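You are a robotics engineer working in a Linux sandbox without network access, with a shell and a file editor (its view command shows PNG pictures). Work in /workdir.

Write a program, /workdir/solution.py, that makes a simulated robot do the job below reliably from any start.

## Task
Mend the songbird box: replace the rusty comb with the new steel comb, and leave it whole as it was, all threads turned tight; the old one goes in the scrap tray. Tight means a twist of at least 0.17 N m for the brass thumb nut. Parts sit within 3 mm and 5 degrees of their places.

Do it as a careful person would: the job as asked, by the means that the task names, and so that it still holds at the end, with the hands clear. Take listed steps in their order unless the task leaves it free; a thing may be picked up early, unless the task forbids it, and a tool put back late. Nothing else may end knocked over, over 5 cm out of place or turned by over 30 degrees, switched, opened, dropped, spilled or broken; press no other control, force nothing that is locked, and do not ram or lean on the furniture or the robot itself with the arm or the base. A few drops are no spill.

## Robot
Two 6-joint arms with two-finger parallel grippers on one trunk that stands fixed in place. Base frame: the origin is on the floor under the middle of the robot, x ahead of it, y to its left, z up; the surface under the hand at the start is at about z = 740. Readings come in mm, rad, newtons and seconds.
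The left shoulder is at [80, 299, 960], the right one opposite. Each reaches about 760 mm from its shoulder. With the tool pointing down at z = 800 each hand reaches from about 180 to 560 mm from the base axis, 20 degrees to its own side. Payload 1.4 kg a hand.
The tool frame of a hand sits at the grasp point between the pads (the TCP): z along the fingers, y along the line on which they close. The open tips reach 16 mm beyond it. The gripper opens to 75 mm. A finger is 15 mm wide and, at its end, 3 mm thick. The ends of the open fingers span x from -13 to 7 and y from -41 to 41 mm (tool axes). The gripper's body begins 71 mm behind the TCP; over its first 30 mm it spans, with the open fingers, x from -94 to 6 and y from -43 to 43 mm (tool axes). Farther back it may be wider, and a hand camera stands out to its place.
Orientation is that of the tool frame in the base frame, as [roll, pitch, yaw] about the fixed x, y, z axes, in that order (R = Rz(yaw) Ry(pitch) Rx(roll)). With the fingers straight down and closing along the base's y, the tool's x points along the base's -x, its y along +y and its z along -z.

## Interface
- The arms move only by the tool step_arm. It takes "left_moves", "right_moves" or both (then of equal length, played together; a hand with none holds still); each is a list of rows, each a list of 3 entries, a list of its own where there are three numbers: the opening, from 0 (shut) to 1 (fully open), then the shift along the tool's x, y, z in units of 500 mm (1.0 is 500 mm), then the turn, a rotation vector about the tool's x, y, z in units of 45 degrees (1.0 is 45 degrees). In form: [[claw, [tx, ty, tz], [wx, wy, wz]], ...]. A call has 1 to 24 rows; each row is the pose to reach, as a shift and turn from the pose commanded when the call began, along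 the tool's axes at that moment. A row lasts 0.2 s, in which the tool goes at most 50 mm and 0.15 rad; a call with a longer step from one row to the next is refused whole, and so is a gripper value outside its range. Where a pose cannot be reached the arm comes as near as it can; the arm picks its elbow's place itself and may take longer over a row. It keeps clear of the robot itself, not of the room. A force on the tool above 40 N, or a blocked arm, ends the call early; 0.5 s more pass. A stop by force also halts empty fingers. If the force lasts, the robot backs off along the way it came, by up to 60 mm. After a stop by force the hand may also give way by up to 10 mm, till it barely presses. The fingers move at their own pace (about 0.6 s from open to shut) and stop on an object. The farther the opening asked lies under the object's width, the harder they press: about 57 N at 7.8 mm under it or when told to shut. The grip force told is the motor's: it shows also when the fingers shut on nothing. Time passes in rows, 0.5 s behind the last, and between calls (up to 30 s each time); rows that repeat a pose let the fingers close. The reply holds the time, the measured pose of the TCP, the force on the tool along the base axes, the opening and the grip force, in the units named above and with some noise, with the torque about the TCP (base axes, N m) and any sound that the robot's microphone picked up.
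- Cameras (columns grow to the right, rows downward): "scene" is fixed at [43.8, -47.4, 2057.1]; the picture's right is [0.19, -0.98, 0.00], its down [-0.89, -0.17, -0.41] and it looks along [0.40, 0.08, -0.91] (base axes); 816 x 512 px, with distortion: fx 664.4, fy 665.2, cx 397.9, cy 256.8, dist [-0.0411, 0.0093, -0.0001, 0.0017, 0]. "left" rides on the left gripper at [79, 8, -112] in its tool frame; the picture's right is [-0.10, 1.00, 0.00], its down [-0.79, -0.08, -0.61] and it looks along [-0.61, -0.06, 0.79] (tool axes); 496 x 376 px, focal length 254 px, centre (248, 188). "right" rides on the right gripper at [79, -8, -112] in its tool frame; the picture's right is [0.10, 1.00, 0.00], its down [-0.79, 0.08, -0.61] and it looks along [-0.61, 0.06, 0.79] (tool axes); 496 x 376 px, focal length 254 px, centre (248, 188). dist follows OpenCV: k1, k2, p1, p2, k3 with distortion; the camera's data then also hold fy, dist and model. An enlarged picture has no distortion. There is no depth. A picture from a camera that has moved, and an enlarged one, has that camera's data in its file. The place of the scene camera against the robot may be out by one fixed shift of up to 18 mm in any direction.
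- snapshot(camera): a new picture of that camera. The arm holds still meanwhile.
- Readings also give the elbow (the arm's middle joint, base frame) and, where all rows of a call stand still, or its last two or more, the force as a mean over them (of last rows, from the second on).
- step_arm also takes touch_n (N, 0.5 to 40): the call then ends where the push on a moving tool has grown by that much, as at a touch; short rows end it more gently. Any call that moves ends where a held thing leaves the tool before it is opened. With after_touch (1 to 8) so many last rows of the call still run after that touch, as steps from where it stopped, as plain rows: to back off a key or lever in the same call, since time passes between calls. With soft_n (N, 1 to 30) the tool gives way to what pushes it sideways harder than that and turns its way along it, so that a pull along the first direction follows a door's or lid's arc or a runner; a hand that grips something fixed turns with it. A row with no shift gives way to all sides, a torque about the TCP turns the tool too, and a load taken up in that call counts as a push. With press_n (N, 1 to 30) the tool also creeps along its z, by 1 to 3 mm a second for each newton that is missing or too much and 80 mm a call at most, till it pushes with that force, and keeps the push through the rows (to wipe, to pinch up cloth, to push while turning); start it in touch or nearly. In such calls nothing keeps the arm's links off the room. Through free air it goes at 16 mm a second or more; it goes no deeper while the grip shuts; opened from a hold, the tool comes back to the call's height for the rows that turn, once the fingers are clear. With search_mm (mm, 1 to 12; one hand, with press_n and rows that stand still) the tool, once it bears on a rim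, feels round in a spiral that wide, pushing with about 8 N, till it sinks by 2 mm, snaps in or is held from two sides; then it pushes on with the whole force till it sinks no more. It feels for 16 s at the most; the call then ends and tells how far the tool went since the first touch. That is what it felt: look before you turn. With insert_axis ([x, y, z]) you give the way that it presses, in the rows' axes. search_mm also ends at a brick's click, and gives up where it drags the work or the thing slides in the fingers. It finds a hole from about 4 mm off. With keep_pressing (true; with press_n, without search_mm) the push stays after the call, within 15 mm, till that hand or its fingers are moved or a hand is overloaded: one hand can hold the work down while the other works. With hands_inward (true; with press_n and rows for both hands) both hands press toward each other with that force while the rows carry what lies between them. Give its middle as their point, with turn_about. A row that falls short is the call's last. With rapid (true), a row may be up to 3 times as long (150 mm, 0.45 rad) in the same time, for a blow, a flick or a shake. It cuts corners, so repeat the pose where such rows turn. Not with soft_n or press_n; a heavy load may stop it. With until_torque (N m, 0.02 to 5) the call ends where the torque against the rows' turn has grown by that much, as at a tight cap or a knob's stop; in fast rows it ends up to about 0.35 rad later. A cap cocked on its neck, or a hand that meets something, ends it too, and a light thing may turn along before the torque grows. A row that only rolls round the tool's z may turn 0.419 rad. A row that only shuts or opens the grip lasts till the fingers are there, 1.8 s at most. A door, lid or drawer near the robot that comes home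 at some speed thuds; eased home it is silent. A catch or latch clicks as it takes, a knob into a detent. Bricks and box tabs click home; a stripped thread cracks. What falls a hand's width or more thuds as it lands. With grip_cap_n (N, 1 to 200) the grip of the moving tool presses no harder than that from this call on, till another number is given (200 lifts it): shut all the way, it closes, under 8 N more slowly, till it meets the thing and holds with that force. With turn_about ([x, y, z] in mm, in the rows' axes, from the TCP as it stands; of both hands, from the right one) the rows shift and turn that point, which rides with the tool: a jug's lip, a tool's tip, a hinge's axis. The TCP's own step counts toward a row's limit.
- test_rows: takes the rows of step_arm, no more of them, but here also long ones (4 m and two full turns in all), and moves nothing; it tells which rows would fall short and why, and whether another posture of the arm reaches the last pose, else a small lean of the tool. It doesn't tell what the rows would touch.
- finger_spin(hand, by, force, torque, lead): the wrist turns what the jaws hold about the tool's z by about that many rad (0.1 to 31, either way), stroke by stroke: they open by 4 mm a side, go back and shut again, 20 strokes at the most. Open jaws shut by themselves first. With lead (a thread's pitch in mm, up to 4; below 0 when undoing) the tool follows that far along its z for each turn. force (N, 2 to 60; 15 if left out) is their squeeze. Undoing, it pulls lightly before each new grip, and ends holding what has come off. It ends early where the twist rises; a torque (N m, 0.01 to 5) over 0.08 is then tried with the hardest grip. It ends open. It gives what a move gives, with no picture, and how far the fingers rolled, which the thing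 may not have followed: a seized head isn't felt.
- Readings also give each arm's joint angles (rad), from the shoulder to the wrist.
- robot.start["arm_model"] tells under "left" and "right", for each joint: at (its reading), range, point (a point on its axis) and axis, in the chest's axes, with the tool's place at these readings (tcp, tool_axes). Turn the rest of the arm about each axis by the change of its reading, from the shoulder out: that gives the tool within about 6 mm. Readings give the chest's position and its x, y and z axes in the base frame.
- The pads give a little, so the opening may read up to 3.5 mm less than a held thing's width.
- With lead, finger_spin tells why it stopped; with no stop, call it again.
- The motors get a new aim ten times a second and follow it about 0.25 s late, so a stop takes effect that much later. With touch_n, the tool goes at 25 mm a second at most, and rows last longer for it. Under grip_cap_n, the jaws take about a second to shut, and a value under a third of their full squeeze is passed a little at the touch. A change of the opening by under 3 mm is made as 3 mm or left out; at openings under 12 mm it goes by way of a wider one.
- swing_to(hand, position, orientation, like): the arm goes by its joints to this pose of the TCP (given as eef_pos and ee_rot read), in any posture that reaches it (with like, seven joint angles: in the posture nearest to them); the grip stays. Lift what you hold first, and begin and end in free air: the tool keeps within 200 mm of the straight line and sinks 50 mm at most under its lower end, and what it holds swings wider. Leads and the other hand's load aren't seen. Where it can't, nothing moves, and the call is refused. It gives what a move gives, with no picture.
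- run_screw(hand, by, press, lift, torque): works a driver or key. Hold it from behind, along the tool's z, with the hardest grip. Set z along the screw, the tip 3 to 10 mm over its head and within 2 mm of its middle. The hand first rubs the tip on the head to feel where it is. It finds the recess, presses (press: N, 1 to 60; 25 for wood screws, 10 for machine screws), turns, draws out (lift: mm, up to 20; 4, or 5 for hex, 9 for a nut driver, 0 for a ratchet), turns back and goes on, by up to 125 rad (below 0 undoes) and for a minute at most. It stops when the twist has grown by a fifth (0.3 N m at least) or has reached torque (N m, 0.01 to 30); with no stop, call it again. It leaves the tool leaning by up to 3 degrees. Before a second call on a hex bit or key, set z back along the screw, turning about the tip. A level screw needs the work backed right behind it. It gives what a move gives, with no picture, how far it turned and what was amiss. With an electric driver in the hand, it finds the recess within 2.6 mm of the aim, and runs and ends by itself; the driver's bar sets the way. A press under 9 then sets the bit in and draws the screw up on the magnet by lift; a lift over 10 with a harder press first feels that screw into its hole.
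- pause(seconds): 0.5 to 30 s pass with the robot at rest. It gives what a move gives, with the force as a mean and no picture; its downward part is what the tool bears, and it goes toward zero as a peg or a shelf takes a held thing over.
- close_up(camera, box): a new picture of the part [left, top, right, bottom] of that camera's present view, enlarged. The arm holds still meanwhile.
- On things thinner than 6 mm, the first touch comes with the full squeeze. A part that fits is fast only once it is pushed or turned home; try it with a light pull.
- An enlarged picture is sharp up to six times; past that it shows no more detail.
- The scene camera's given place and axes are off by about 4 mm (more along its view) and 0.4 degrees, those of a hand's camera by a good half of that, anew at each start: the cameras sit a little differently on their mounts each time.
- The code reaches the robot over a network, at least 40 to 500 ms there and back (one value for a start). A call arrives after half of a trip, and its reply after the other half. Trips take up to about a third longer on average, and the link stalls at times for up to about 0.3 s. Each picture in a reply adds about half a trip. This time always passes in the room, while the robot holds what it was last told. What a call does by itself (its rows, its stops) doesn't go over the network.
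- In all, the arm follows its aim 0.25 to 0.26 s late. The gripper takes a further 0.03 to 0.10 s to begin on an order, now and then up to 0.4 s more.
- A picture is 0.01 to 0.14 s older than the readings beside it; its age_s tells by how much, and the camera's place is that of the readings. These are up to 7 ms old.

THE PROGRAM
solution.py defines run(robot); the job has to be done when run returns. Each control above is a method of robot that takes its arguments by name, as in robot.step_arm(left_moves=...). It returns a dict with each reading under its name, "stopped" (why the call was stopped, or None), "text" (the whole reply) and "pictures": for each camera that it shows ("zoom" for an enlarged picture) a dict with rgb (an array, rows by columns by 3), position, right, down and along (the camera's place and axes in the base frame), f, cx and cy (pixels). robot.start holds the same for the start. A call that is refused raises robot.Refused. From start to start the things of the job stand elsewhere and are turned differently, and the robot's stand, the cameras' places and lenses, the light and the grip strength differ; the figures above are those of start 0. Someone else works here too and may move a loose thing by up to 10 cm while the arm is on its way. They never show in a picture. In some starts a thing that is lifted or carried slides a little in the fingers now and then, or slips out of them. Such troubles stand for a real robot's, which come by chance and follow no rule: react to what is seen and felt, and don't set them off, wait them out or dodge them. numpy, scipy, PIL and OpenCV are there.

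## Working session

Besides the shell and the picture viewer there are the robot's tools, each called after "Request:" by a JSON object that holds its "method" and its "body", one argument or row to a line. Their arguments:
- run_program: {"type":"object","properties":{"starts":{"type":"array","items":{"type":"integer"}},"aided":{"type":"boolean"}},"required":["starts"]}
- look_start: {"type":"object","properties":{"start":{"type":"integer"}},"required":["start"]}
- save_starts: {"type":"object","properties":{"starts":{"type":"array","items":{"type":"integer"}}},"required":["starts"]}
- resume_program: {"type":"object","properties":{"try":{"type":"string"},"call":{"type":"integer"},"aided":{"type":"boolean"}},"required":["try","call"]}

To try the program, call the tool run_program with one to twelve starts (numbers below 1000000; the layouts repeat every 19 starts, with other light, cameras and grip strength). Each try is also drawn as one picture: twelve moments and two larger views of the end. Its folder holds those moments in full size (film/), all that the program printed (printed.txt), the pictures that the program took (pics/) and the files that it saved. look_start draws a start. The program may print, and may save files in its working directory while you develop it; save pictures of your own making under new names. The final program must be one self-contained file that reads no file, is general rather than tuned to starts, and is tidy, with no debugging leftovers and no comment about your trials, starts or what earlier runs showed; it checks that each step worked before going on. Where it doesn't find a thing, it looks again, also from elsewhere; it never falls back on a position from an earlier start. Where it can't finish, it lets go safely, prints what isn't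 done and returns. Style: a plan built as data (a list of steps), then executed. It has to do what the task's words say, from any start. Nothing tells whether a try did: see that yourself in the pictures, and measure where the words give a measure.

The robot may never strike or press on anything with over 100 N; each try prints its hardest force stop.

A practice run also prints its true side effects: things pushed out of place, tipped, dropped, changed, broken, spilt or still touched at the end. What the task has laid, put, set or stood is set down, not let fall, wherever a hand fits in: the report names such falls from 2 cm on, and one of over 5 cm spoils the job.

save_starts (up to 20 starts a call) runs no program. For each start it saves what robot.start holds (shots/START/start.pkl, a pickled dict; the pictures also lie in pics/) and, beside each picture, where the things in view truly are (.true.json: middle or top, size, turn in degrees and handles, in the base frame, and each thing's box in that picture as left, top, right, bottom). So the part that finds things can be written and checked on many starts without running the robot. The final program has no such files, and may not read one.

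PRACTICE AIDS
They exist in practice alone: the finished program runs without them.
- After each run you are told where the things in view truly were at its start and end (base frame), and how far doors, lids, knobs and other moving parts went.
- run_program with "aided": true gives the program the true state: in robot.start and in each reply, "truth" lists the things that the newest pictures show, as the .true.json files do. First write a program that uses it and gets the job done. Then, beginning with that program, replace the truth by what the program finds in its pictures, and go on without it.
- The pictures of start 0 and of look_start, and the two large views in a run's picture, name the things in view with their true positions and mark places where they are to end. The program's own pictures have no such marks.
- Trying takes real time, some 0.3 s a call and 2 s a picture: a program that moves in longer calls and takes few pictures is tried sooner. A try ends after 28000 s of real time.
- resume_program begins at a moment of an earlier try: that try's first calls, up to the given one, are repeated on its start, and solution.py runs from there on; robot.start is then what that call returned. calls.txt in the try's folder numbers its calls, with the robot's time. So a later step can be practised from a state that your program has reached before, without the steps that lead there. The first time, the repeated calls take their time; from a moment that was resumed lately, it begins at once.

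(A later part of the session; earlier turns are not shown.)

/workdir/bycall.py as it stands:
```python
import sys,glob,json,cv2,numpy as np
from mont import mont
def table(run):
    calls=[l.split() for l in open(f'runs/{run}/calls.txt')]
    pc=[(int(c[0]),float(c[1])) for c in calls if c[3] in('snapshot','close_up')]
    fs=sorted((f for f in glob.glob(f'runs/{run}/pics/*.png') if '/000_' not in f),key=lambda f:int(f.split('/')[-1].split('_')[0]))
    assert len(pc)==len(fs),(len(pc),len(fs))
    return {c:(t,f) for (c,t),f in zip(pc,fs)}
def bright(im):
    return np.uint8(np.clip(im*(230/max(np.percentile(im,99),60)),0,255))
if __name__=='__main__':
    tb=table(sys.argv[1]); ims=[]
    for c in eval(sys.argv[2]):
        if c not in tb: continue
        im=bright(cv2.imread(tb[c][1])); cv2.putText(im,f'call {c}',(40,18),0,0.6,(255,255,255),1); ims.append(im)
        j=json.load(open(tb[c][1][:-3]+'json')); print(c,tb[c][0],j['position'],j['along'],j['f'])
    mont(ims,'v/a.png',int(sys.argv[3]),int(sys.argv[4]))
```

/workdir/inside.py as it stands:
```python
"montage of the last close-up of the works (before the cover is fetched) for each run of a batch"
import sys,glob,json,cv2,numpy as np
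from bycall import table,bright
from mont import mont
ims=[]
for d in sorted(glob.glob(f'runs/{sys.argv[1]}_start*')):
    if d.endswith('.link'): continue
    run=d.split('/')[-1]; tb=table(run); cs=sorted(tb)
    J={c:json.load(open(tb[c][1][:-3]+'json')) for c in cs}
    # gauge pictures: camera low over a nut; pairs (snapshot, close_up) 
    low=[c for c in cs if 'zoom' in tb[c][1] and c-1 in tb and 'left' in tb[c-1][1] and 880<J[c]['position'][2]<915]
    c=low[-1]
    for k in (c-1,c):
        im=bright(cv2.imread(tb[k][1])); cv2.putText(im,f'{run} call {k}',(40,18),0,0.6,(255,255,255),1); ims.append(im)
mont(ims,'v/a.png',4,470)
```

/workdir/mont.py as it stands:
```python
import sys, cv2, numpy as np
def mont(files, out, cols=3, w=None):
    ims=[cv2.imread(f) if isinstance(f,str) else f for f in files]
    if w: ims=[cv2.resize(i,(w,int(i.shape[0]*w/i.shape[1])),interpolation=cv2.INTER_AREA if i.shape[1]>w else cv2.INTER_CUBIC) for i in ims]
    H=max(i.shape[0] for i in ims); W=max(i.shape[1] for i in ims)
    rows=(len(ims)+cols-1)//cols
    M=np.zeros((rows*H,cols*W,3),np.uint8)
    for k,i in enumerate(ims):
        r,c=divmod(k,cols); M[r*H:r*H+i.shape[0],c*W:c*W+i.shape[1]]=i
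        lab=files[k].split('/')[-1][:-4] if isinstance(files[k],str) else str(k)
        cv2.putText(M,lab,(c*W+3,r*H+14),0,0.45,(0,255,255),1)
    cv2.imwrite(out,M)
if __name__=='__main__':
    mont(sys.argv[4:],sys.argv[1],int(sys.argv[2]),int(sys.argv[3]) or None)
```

Request:
{"method": "run_program", "body": {
  "starts": [204,205,206,207,208,209,210,211]
}}

```text
start 204: the program ran to its end; ended at 1225 s after 978 calls; force stops 0; side effects: none; picture: runs/051_start204/film.png
truly, at the start (base frame, mm): songbird box middle [530.0, 190.0, 800.0], turned -90.0 degrees; steel comb middle [595.0, 500.0, 752.0], turned -114.0 degrees; walnut cover middle [530.0, 190.0, 808.0], turned -90.0 degrees; clear dome middle [530.0, 190.0, 882.0], turned -90.0 degrees; yellow bird middle [530.0, 194.0, 871.0], turned -90.0 degrees; scrap tray top [607.0, 1.0, 744.0], turned -90.0 degrees; scrap tray middle [607.0, 1.0, 751.0], turned -90.0 degrees
truly, at the end (base frame, mm): songbird box middle [530.0, 191.0, 800.0], turned -90.0 degrees; walnut cover middle [529.0, 191.0, 808.0], turned -90.0 degrees; clear dome middle [530.0, 191.0, 882.0], turned -90.0 degrees; yellow bird middle [530.0, 194.0, 871.0], turned -89.0 degrees; rusty comb middle [607.0, 0.0, 750.0], turned -118.0 degrees; scrap tray top [607.0, 1.0, 744.0], turned -90.0 degrees; spares board middle [615.0, 448.0, 746.0], turned -76.0 degrees
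turn the far nut on tight: the far nut slipped out of the fingers
The box is mended and whole, and the rusty comb lies in the scrap tray.

start 205: the program ran to its end; ended at 1107 s after 730 calls; force stops 0; side effects: none; picture: runs/051_start205/film.png
truly, at the start (base frame, mm): songbird box middle [530.0, 190.0, 800.0], turned -90.0 degrees; steel comb middle [579.0, 433.0, 756.0], turned 45.0 degrees; walnut cover middle [530.0, 190.0, 808.0], turned -90.0 degrees; clear dome middle [530.0, 190.0, 882.0], turned -90.0 degrees; yellow bird middle [530.0, 194.0, 871.0], turned -90.0 degrees; scrap tray top [622.0, 15.0, 744.0], turned -93.0 degrees; scrap tray middle [622.0, 15.0, 751.0], turned -93.0 degrees
truly, at the end (base frame, mm): songbird box middle [529.0, 191.0, 800.0], turned -90.0 degrees; walnut cover middle [529.0, 191.0, 808.0], turned -90.0 degrees; clear dome middle [530.0, 190.0, 882.0], turned -90.0 degrees; yellow bird middle [529.0, 195.0, 871.0], turned -89.0 degrees; rusty comb middle [619.0, 17.0, 750.0], turned -117.0 degrees; scrap tray top [622.0, 15.0, 744.0], turned -93.0 degrees; spares board middle [609.0, 444.0, 746.0], turned -77.0 degrees
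The box is mended and whole, and the rusty comb lies in the scrap tray.

start 206: the program ran to its end; ended at 1663 s after 1277 calls; force stops 0; side effects: none; picture: runs/051_start206/film.png
truly, at the start (base frame, mm): songbird box middle [480.0, 190.0, 800.0], turned -90.0 degrees; steel comb middle [531.0, 407.0, 757.0], turned -36.0 degrees; walnut cover middle [480.0, 190.0, 808.0], turned -90.0 degrees; clear dome middle [480.0, 190.0, 882.0], turned -90.0 degrees; yellow bird middle [480.0, 194.0, 871.0], turned -90.0 degrees; scrap tray top [546.0, -18.0, 744.0], turned -80.0 degrees; scrap tray middle [546.0, -18.0, 751.0], turned -80.0 degrees; spares board middle [569.0, 423.0, 746.0], turned -99.0 degrees
truly, at the end (base frame, mm): songbird box middle [479.0, 191.0, 800.0], turned -90.0 degrees; walnut cover middle [478.0, 190.0, 808.0], turned -90.0 degrees; clear dome middle [478.0, 190.0, 882.0], turned -91.0 degrees; yellow bird middle [478.0, 195.0, 871.0], turned -89.0 degrees; rusty comb middle [541.0, -16.0, 750.0], turned -122.0 degrees; scrap tray top [546.0, -18.0, 744.0], turned -80.0 degrees; spares board middle [570.0, 423.0, 746.0], turned -99.0 degrees
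take the cover off: the cover slipped out of the fingers
turn the far nut on tight: the far nut slipped out of the fingers
put the bird on: the bird does not go on
The box is mended and whole, and the rusty comb lies in the scrap tray.

start 207: the program ran to its end; ended at 1298 s after 765 calls; force stops 0; side effects: none; picture: runs/051_start207/film.png
truly, at the start (base frame, mm): songbird box middle [530.0, 190.0, 800.0], turned -90.0 degrees; steel comb middle [682.0, 463.0, 749.0], turned 78.0 degrees; walnut cover middle [530.0, 190.0, 808.0], turned -90.0 degrees; clear dome middle [530.0, 190.0, 882.0], turned -90.0 degrees; yellow bird middle [530.0, 194.0, 871.0], turned -90.0 degrees; scrap tray top [608.0, -25.0, 744.0], turned -90.0 degrees; scrap tray middle [608.0, -25.0, 751.0], turned -90.0 degrees; spares board middle [586.0, 442.0, 746.0], turned -55.0 degrees
truly, at the end (base frame, mm): songbird box middle [529.0, 191.0, 800.0], turned -90.0 degrees; walnut cover middle [528.0, 191.0, 808.0], turned -90.0 degrees; clear dome middle [529.0, 191.0, 882.0], turned -89.0 degrees; yellow bird middle [529.0, 195.0, 871.0], turned -88.0 degrees; rusty comb middle [605.0, -23.0, 750.0], turned -121.0 degrees; scrap tray top [608.0, -25.0, 744.0], turned -90.0 degrees; spares board middle [586.0, 442.0, 746.0], turned -55.0 degrees
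unscrew the far nut: something is in the way of the far nut
take the bar off: something is in the way of the bar
The box is mended and whole, and the rusty comb lies in the scrap tray.

start 208: the program ran to its end; ended at 1409 s after 1003 calls; force stops 0; side effects: none; picture: runs/051_start208/film.png
truly, at the start (base frame, mm): songbird box middle [530.0, 190.0, 800.0], turned -90.0 degrees; steel comb middle [592.0, 410.0, 758.0], turned 157.0 degrees; walnut cover middle [530.0, 190.0, 808.0], turned -90.0 degrees; clear dome middle [530.0, 190.0, 882.0], turned -90.0 degrees; yellow bird middle [530.0, 194.0, 871.0], turned -90.0 degrees; scrap tray top [615.0, -23.0, 744.0], turned -87.0 degrees; scrap tray middle [615.0, -23.0, 751.0], turned -87.0 degrees
truly, at the end (base frame, mm): songbird box middle [530.0, 190.0, 800.0], turned -90.0 degrees; walnut cover middle [529.0, 190.0, 808.0], turned -90.0 degrees; clear dome middle [530.0, 190.0, 882.0], turned -88.0 degrees; yellow bird middle [530.0, 194.0, 871.0], turned -89.0 degrees; rusty comb middle [613.0, -23.0, 750.0], turned -122.0 degrees; scrap tray top [615.0, -23.0, 744.0], turned -87.0 degrees; spares board middle [625.0, 429.0, 746.0], turned -86.0 degrees
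put the dome on: the dome is not where it was
The box is mended and whole, and the rusty comb lies in the scrap tray.

start 209: the program ran to its end; ended at 1393 s after 709 calls; force stops 0; side effects: none; picture: runs/051_start209/film.png
truly, at the start (base frame, mm): songbird box middle [530.0, 190.0, 800.0], turned -90.0 degrees; steel comb middle [621.0, 390.0, 752.0], turned -130.0 degrees; walnut cover middle [530.0, 190.0, 808.0], turned -90.0 degrees; clear dome middle [530.0, 190.0, 882.0], turned -90.0 degrees; yellow bird middle [530.0, 194.0, 871.0], turned -90.0 degrees; scrap tray top [592.0, -16.0, 744.0], turned -95.0 degrees; scrap tray middle [592.0, -16.0, 751.0], turned -95.0 degrees; spares board middle [611.0, 437.0, 746.0], turned -94.0 degrees
truly, at the end (base frame, mm): songbird box middle [530.0, 190.0, 800.0], turned -90.0 degrees; walnut cover middle [529.0, 190.0, 808.0], turned -90.0 degrees; clear dome middle [530.0, 190.0, 882.0], turned -90.0 degrees; yellow bird middle [530.0, 194.0, 871.0], turned -90.0 degrees; rusty comb middle [588.0, -16.0, 750.0], turned -121.0 degrees; scrap tray top [592.0, -16.0, 744.0], turned -95.0 degrees; spares board middle [611.0, 437.0, 746.0], turned -94.0 degrees
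put the cover on: the cover is not where it was
The box is mended and whole, and the rusty comb lies in the scrap tray.

start 210: the program ran to its end; ended at 1282 s after 952 calls; force stops 0; side effects: none; picture: runs/051_start210/film.png
truly, at the start (base frame, mm): songbird box middle [530.0, 140.0, 800.0], turned -90.0 degrees; steel comb middle [655.0, 306.0, 746.0], turned 74.0 degrees; walnut cover middle [530.0, 140.0, 808.0], turned -90.0 degrees; clear dome middle [530.0, 140.0, 882.0], turned -90.0 degrees; yellow bird middle [530.0, 144.0, 871.0], turned -90.0 degrees; scrap tray top [610.0, -45.0, 744.0], turned -93.0 degrees; spares board middle [573.0, 370.0, 746.0], turned -110.0 degrees; scrap tray middle [610.0, -45.0, 751.0], turned -93.0 degrees
truly, at the end (base frame, mm): songbird box middle [530.0, 140.0, 800.0], turned -90.0 degrees; walnut cover middle [529.0, 140.0, 808.0], turned -90.0 degrees; clear dome middle [530.0, 140.0, 882.0], turned -90.0 degrees; yellow bird middle [530.0, 144.0, 871.0], turned -89.0 degrees; rusty comb middle [612.0, -45.0, 750.0], turned -122.0 degrees; scrap tray top [610.0, -45.0, 744.0], turned -93.0 degrees; spares board middle [568.0, 373.0, 746.0], turned -113.0 degrees
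The box is mended and whole, and the rusty comb lies in the scrap tray.

start 211: the program ran to its end; ended at 1342 s after 917 calls; force stops 0; side effects: none; picture: runs/051_start211/film.png
truly, at the start (base frame, mm): songbird box middle [530.0, 140.0, 800.0], turned -90.0 degrees; steel comb middle [617.0, 384.0, 754.0], turned -50.0 degrees; walnut cover middle [530.0, 140.0, 808.0], turned -90.0 degrees; clear dome middle [530.0, 140.0, 882.0], turned -90.0 degrees; yellow bird middle [530.0, 144.0, 871.0], turned -90.0 degrees; scrap tray top [602.0, -69.0, 744.0], turned -101.0 degrees; scrap tray middle [602.0, -69.0, 751.0], turned -101.0 degrees; spares board middle [584.0, 354.0, 746.0], turned -128.0 degrees
truly, at the end (base frame, mm): songbird box middle [529.0, 141.0, 800.0], turned -90.0 degrees; walnut cover middle [529.0, 141.0, 808.0], turned -91.0 degrees; clear dome middle [530.0, 140.0, 882.0], turned -90.0 degrees; yellow bird middle [529.0, 145.0, 871.0], turned -89.0 degrees; rusty comb middle [598.0, -67.0, 750.0], turned -125.0 degrees; scrap tray top [602.0, -69.0, 744.0], turned -101.0 degrees; spares board middle [584.0, 354.0, 746.0], turned -128.0 degrees
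The box is mended and whole, and the rusty comb lies in the scrap tray.
```

```bash
cd /workdir && md5sum solution.py && python inside.py 051
```

```text
c7fca13f8e1f1c66f8022bd7c02d5ff9  solution.py
```

View /workdir/v/a.png

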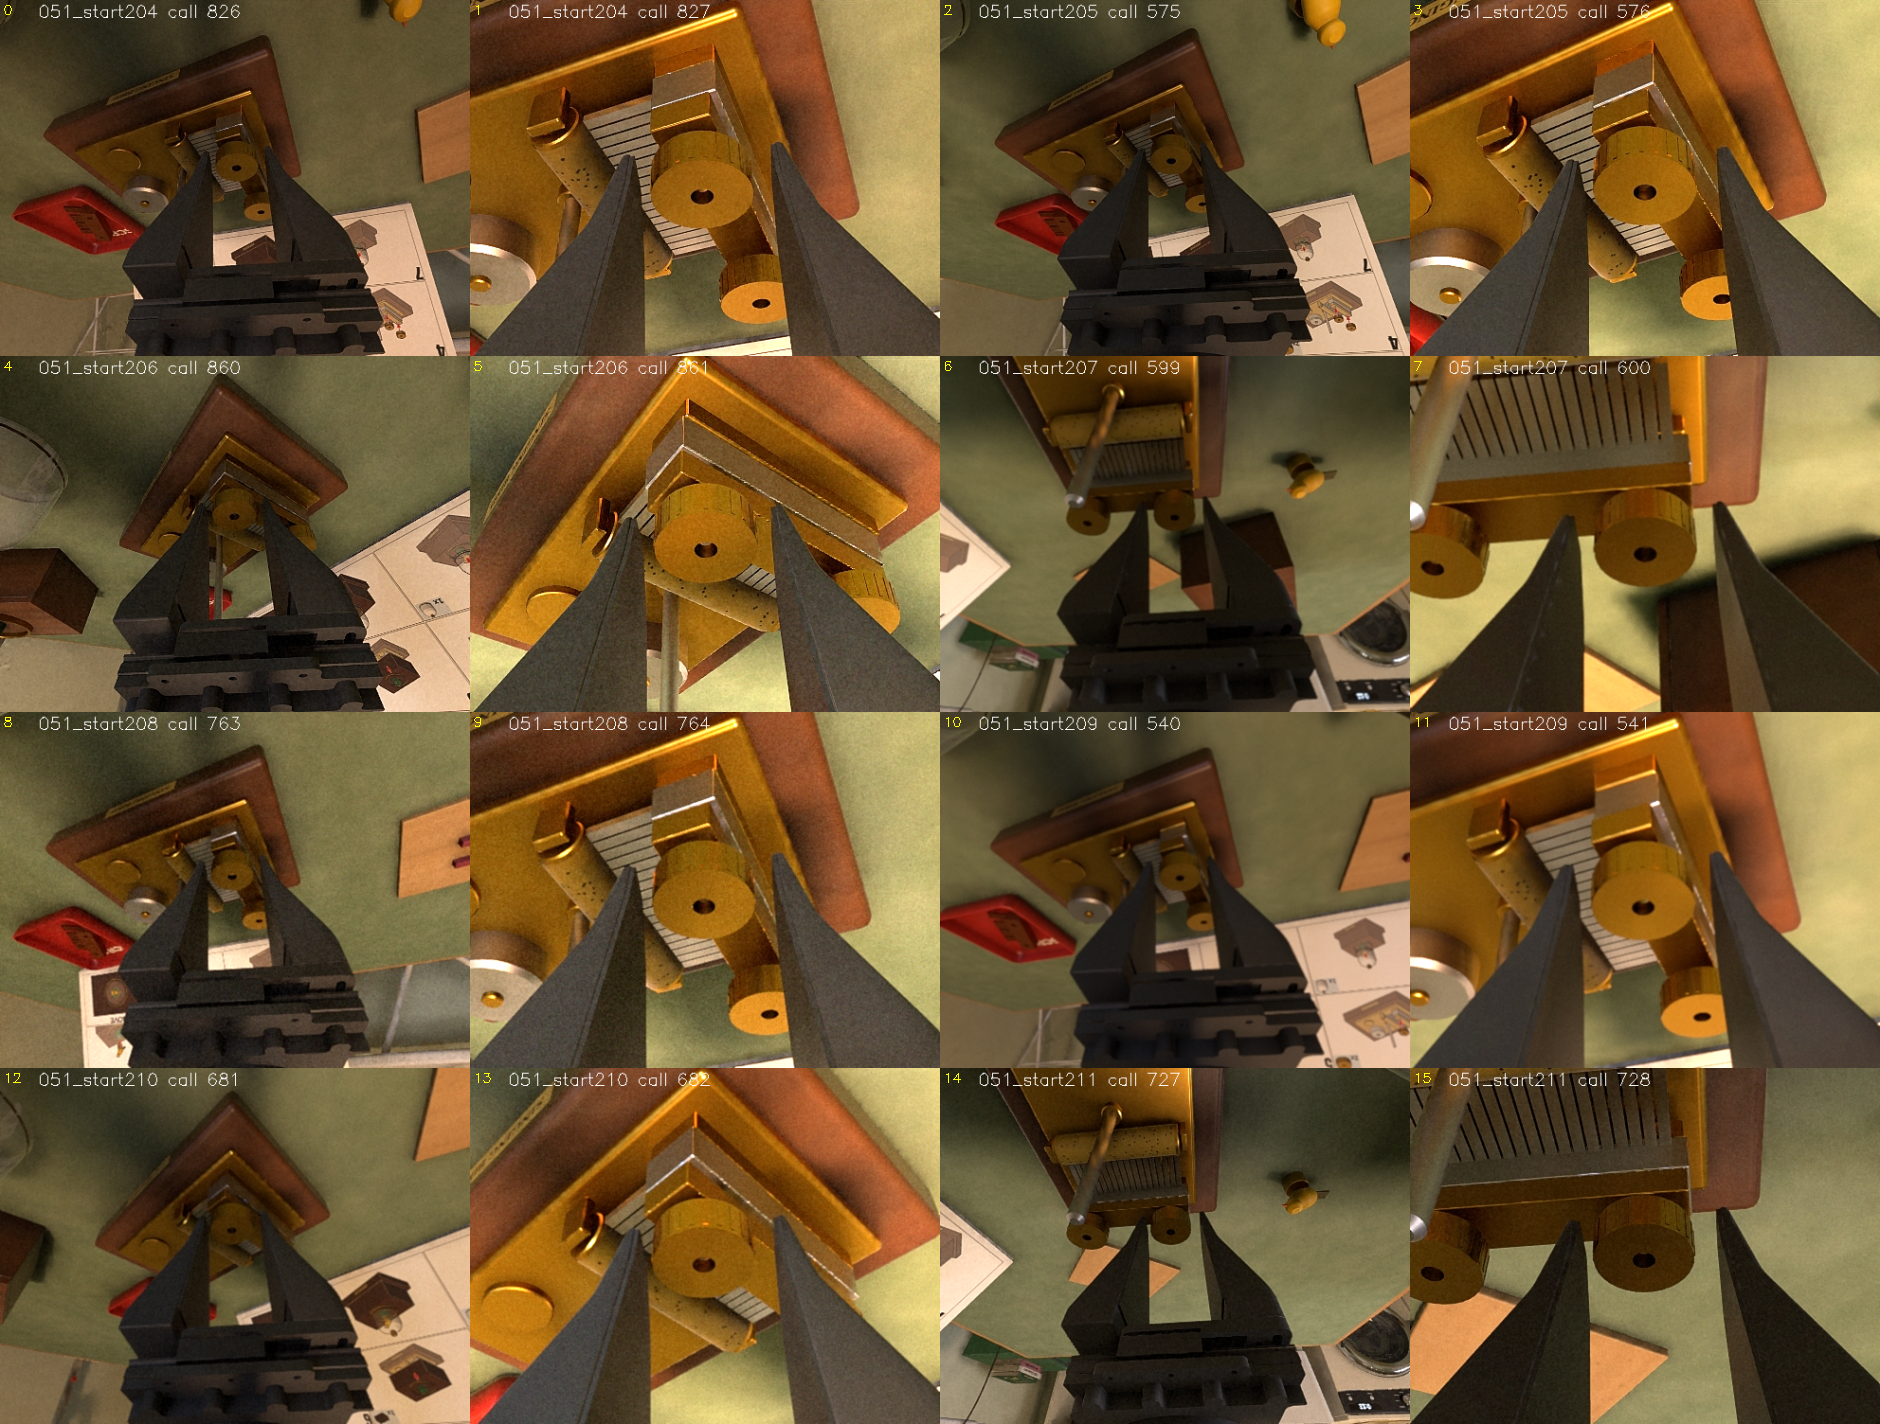

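```bash
cd /workdir && md5sum solution.py old/final_ctx12c.py && wc solution.py && ls | head -50 && ls runs 2>/dev/null | tail -12
```

```text
c7fca13f8e1f1c66f8022bd7c02d5ff9  solution.py
c7fca13f8e1f1c66f8022bd7c02d5ff9  old/final_ctx12c.py
  2154  13117 106899 solution.py
barfit.py
birdfit.py
build.sh
bycall.py
cal1.pkl
cal1.py
cal2.py
dev.py
dev.sh
dimfit.py
domefit.py
dv.py
e10.py
e11.py
e3.py
e4.py
e5.py
e6.py
e7.py
e8.py
e9.py
ed1.py
ed10.py
ed2.py
ed3.py
ed4.py
ed5.py
ed6.py
ed7.py
ed8.py
ed9.py
exp1.py
exp2.py
fing.py
fing2.py
fits.py
inner.py
inside.py
kin.py
lastpics.py
mont.py
multi.sh
near.py
o1.txt
o2.txt
old
pat.py
pics
reach.py
050_start200
050_start201
050_start202
050_start203
051_start204
051_start205
051_start206
051_start207
051_start208
051_start209
051_start210
051_start211
```

```bash
cd /workdir && cat runs/051_start206/printed.txt | tail -30; cat bycall.py; tail -80 runs/051_start206/calls.txt | cut -c1-170
```

```text
take the cover off: the cover slipped out of the fingers
turn the far nut on tight: the far nut slipped out of the fingers
put the bird on: the bird does not go on
The box is mended and whole, and the rusty comb lies in the scrap tray.
import sys,glob,json,cv2,numpy as np
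from mont import mont
def table(run):
    calls=[l.split() for l in open(f'runs/{run}/calls.txt')]
    pc=[(int(c[0]),float(c[1])) for c in calls if c[3] in('snapshot','close_up')]
    fs=sorted((f for f in glob.glob(f'runs/{run}/pics/*.png') if '/000_' not in f),key=lambda f:int(f.split('/')[-1].split('_')[0]))
    assert len(pc)==len(fs),(len(pc),len(fs))
    return {c:(t,f) for (c,t),f in zip(pc,fs)}
def bright(im):
    return np.uint8(np.clip(im*(230/max(np.percentile(im,99),60)),0,255))
if __name__=='__main__':
    tb=table(sys.argv[1]); ims=[]
    for c in eval(sys.argv[2]):
        if c not in tb: continue
        im=bright(cv2.imread(tb[c][1])); cv2.putText(im,f'call {c}',(40,18),0,0.6,(255,255,255),1); ims.append(im)
        j=json.load(open(tb[c][1][:-3]+'json')); print(c,tb[c][0],j['position'],j['along'],j['f'])
    mont(ims,'v/a.png',int(sys.argv[3]),int(sys.argv[4]))
1198 1575.2 s step_arm
1199 1576.3 s step_arm
1200 1577.4 s step_arm
1201 1578.6 s step_arm
1202 1580.8 s step_arm
1203 1582.1 s step_arm
1204 1583.5 s step_arm
1205 1583.7 s snapshot
1206 1584.0 s snapshot
1207 1584.4 s snapshot
1208 1584.8 s close_up
1209 1585.1 s close_up
1210 1585.5 s close_up
1211 1587.2 s step_arm
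1212 1588.3 s step_arm
1213 1589.5 s step_arm
1214 1590.7 s step_arm
1215 1591.8 s step_arm
1216 1593.9 s step_arm
1217 1595.5 s step_arm
1218 1597.2 s step_arm
1219 1598.7 s step_arm
1220 1600.2 s step_arm
1221 1601.8 s step_arm
1222 1603.3 s step_arm
1223 1604.9 s step_arm
1224 1607.2 s step_arm
1225 1609.0 s step_arm
1226 1611.3 s step_arm
1227 1611.5 s snapshot
1228 1611.9 s snapshot
1229 1612.2 s snapshot
1230 1612.6 s close_up
1231 1612.9 s close_up
1232 1613.3 s close_up
1233 1618.6 s step_arm
1234 1618.8 s snapshot
1235 1619.2 s snapshot
1236 1619.5 s snapshot
1237 1621.4 s step_arm
1238 1621.6 s snapshot
1239 1622.0 s snapshot
1240 1622.3 s snapshot
1241 1624.2 s step_arm
1242 1624.4 s snapshot
1243 1624.8 s snapshot
1244 1625.1 s snapshot
1245 1626.3 s step_arm
1246 1627.5 s step_arm
1247 1629.2 s step_arm
1248 1631.2 s step_arm
1249 1632.5 s step_arm
1250 1632.7 s snapshot
1251 1633.1 s snapshot
1252 1633.4 s snapshot
1253 1637.8 s step_arm
1254 1638.2 s snapshot
1255 1638.7 s snapshot
1256 1639.0 s close_up
1257 1642.1 s step_arm
1258 1642.4 s snapshot
1259 1642.7 s snapshot
1260 1643.1 s snapshot
1261 1643.5 s close_up
1262 1643.8 s close_up
1263 1645.5 s step_arm
1264 1646.7 s step_arm
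1265 1647.8 s step_arm
1266 1649.0 s step_arm
1267 1650.1 s step_arm
1268 1652.5 s step_arm
1269 1653.8 s step_arm
1270 1655.1 s step_arm
1271 1656.7 s step_arm
1272 1658.4 s step_arm
1273 1658.6 s snapshot
1274 1658.9 s snapshot
1275 1659.3 s close_up
1276 1659.6 s close_up
1277 1663.3 s step_arm
```

```bash
cd /workdir && cat runs/051_start207/printed.txt | tail -30
```

```text
unscrew the far nut: something is in the way of the far nut
take the bar off: something is in the way of the bar
The box is mended and whole, and the rusty comb lies in the scrap tray.
```

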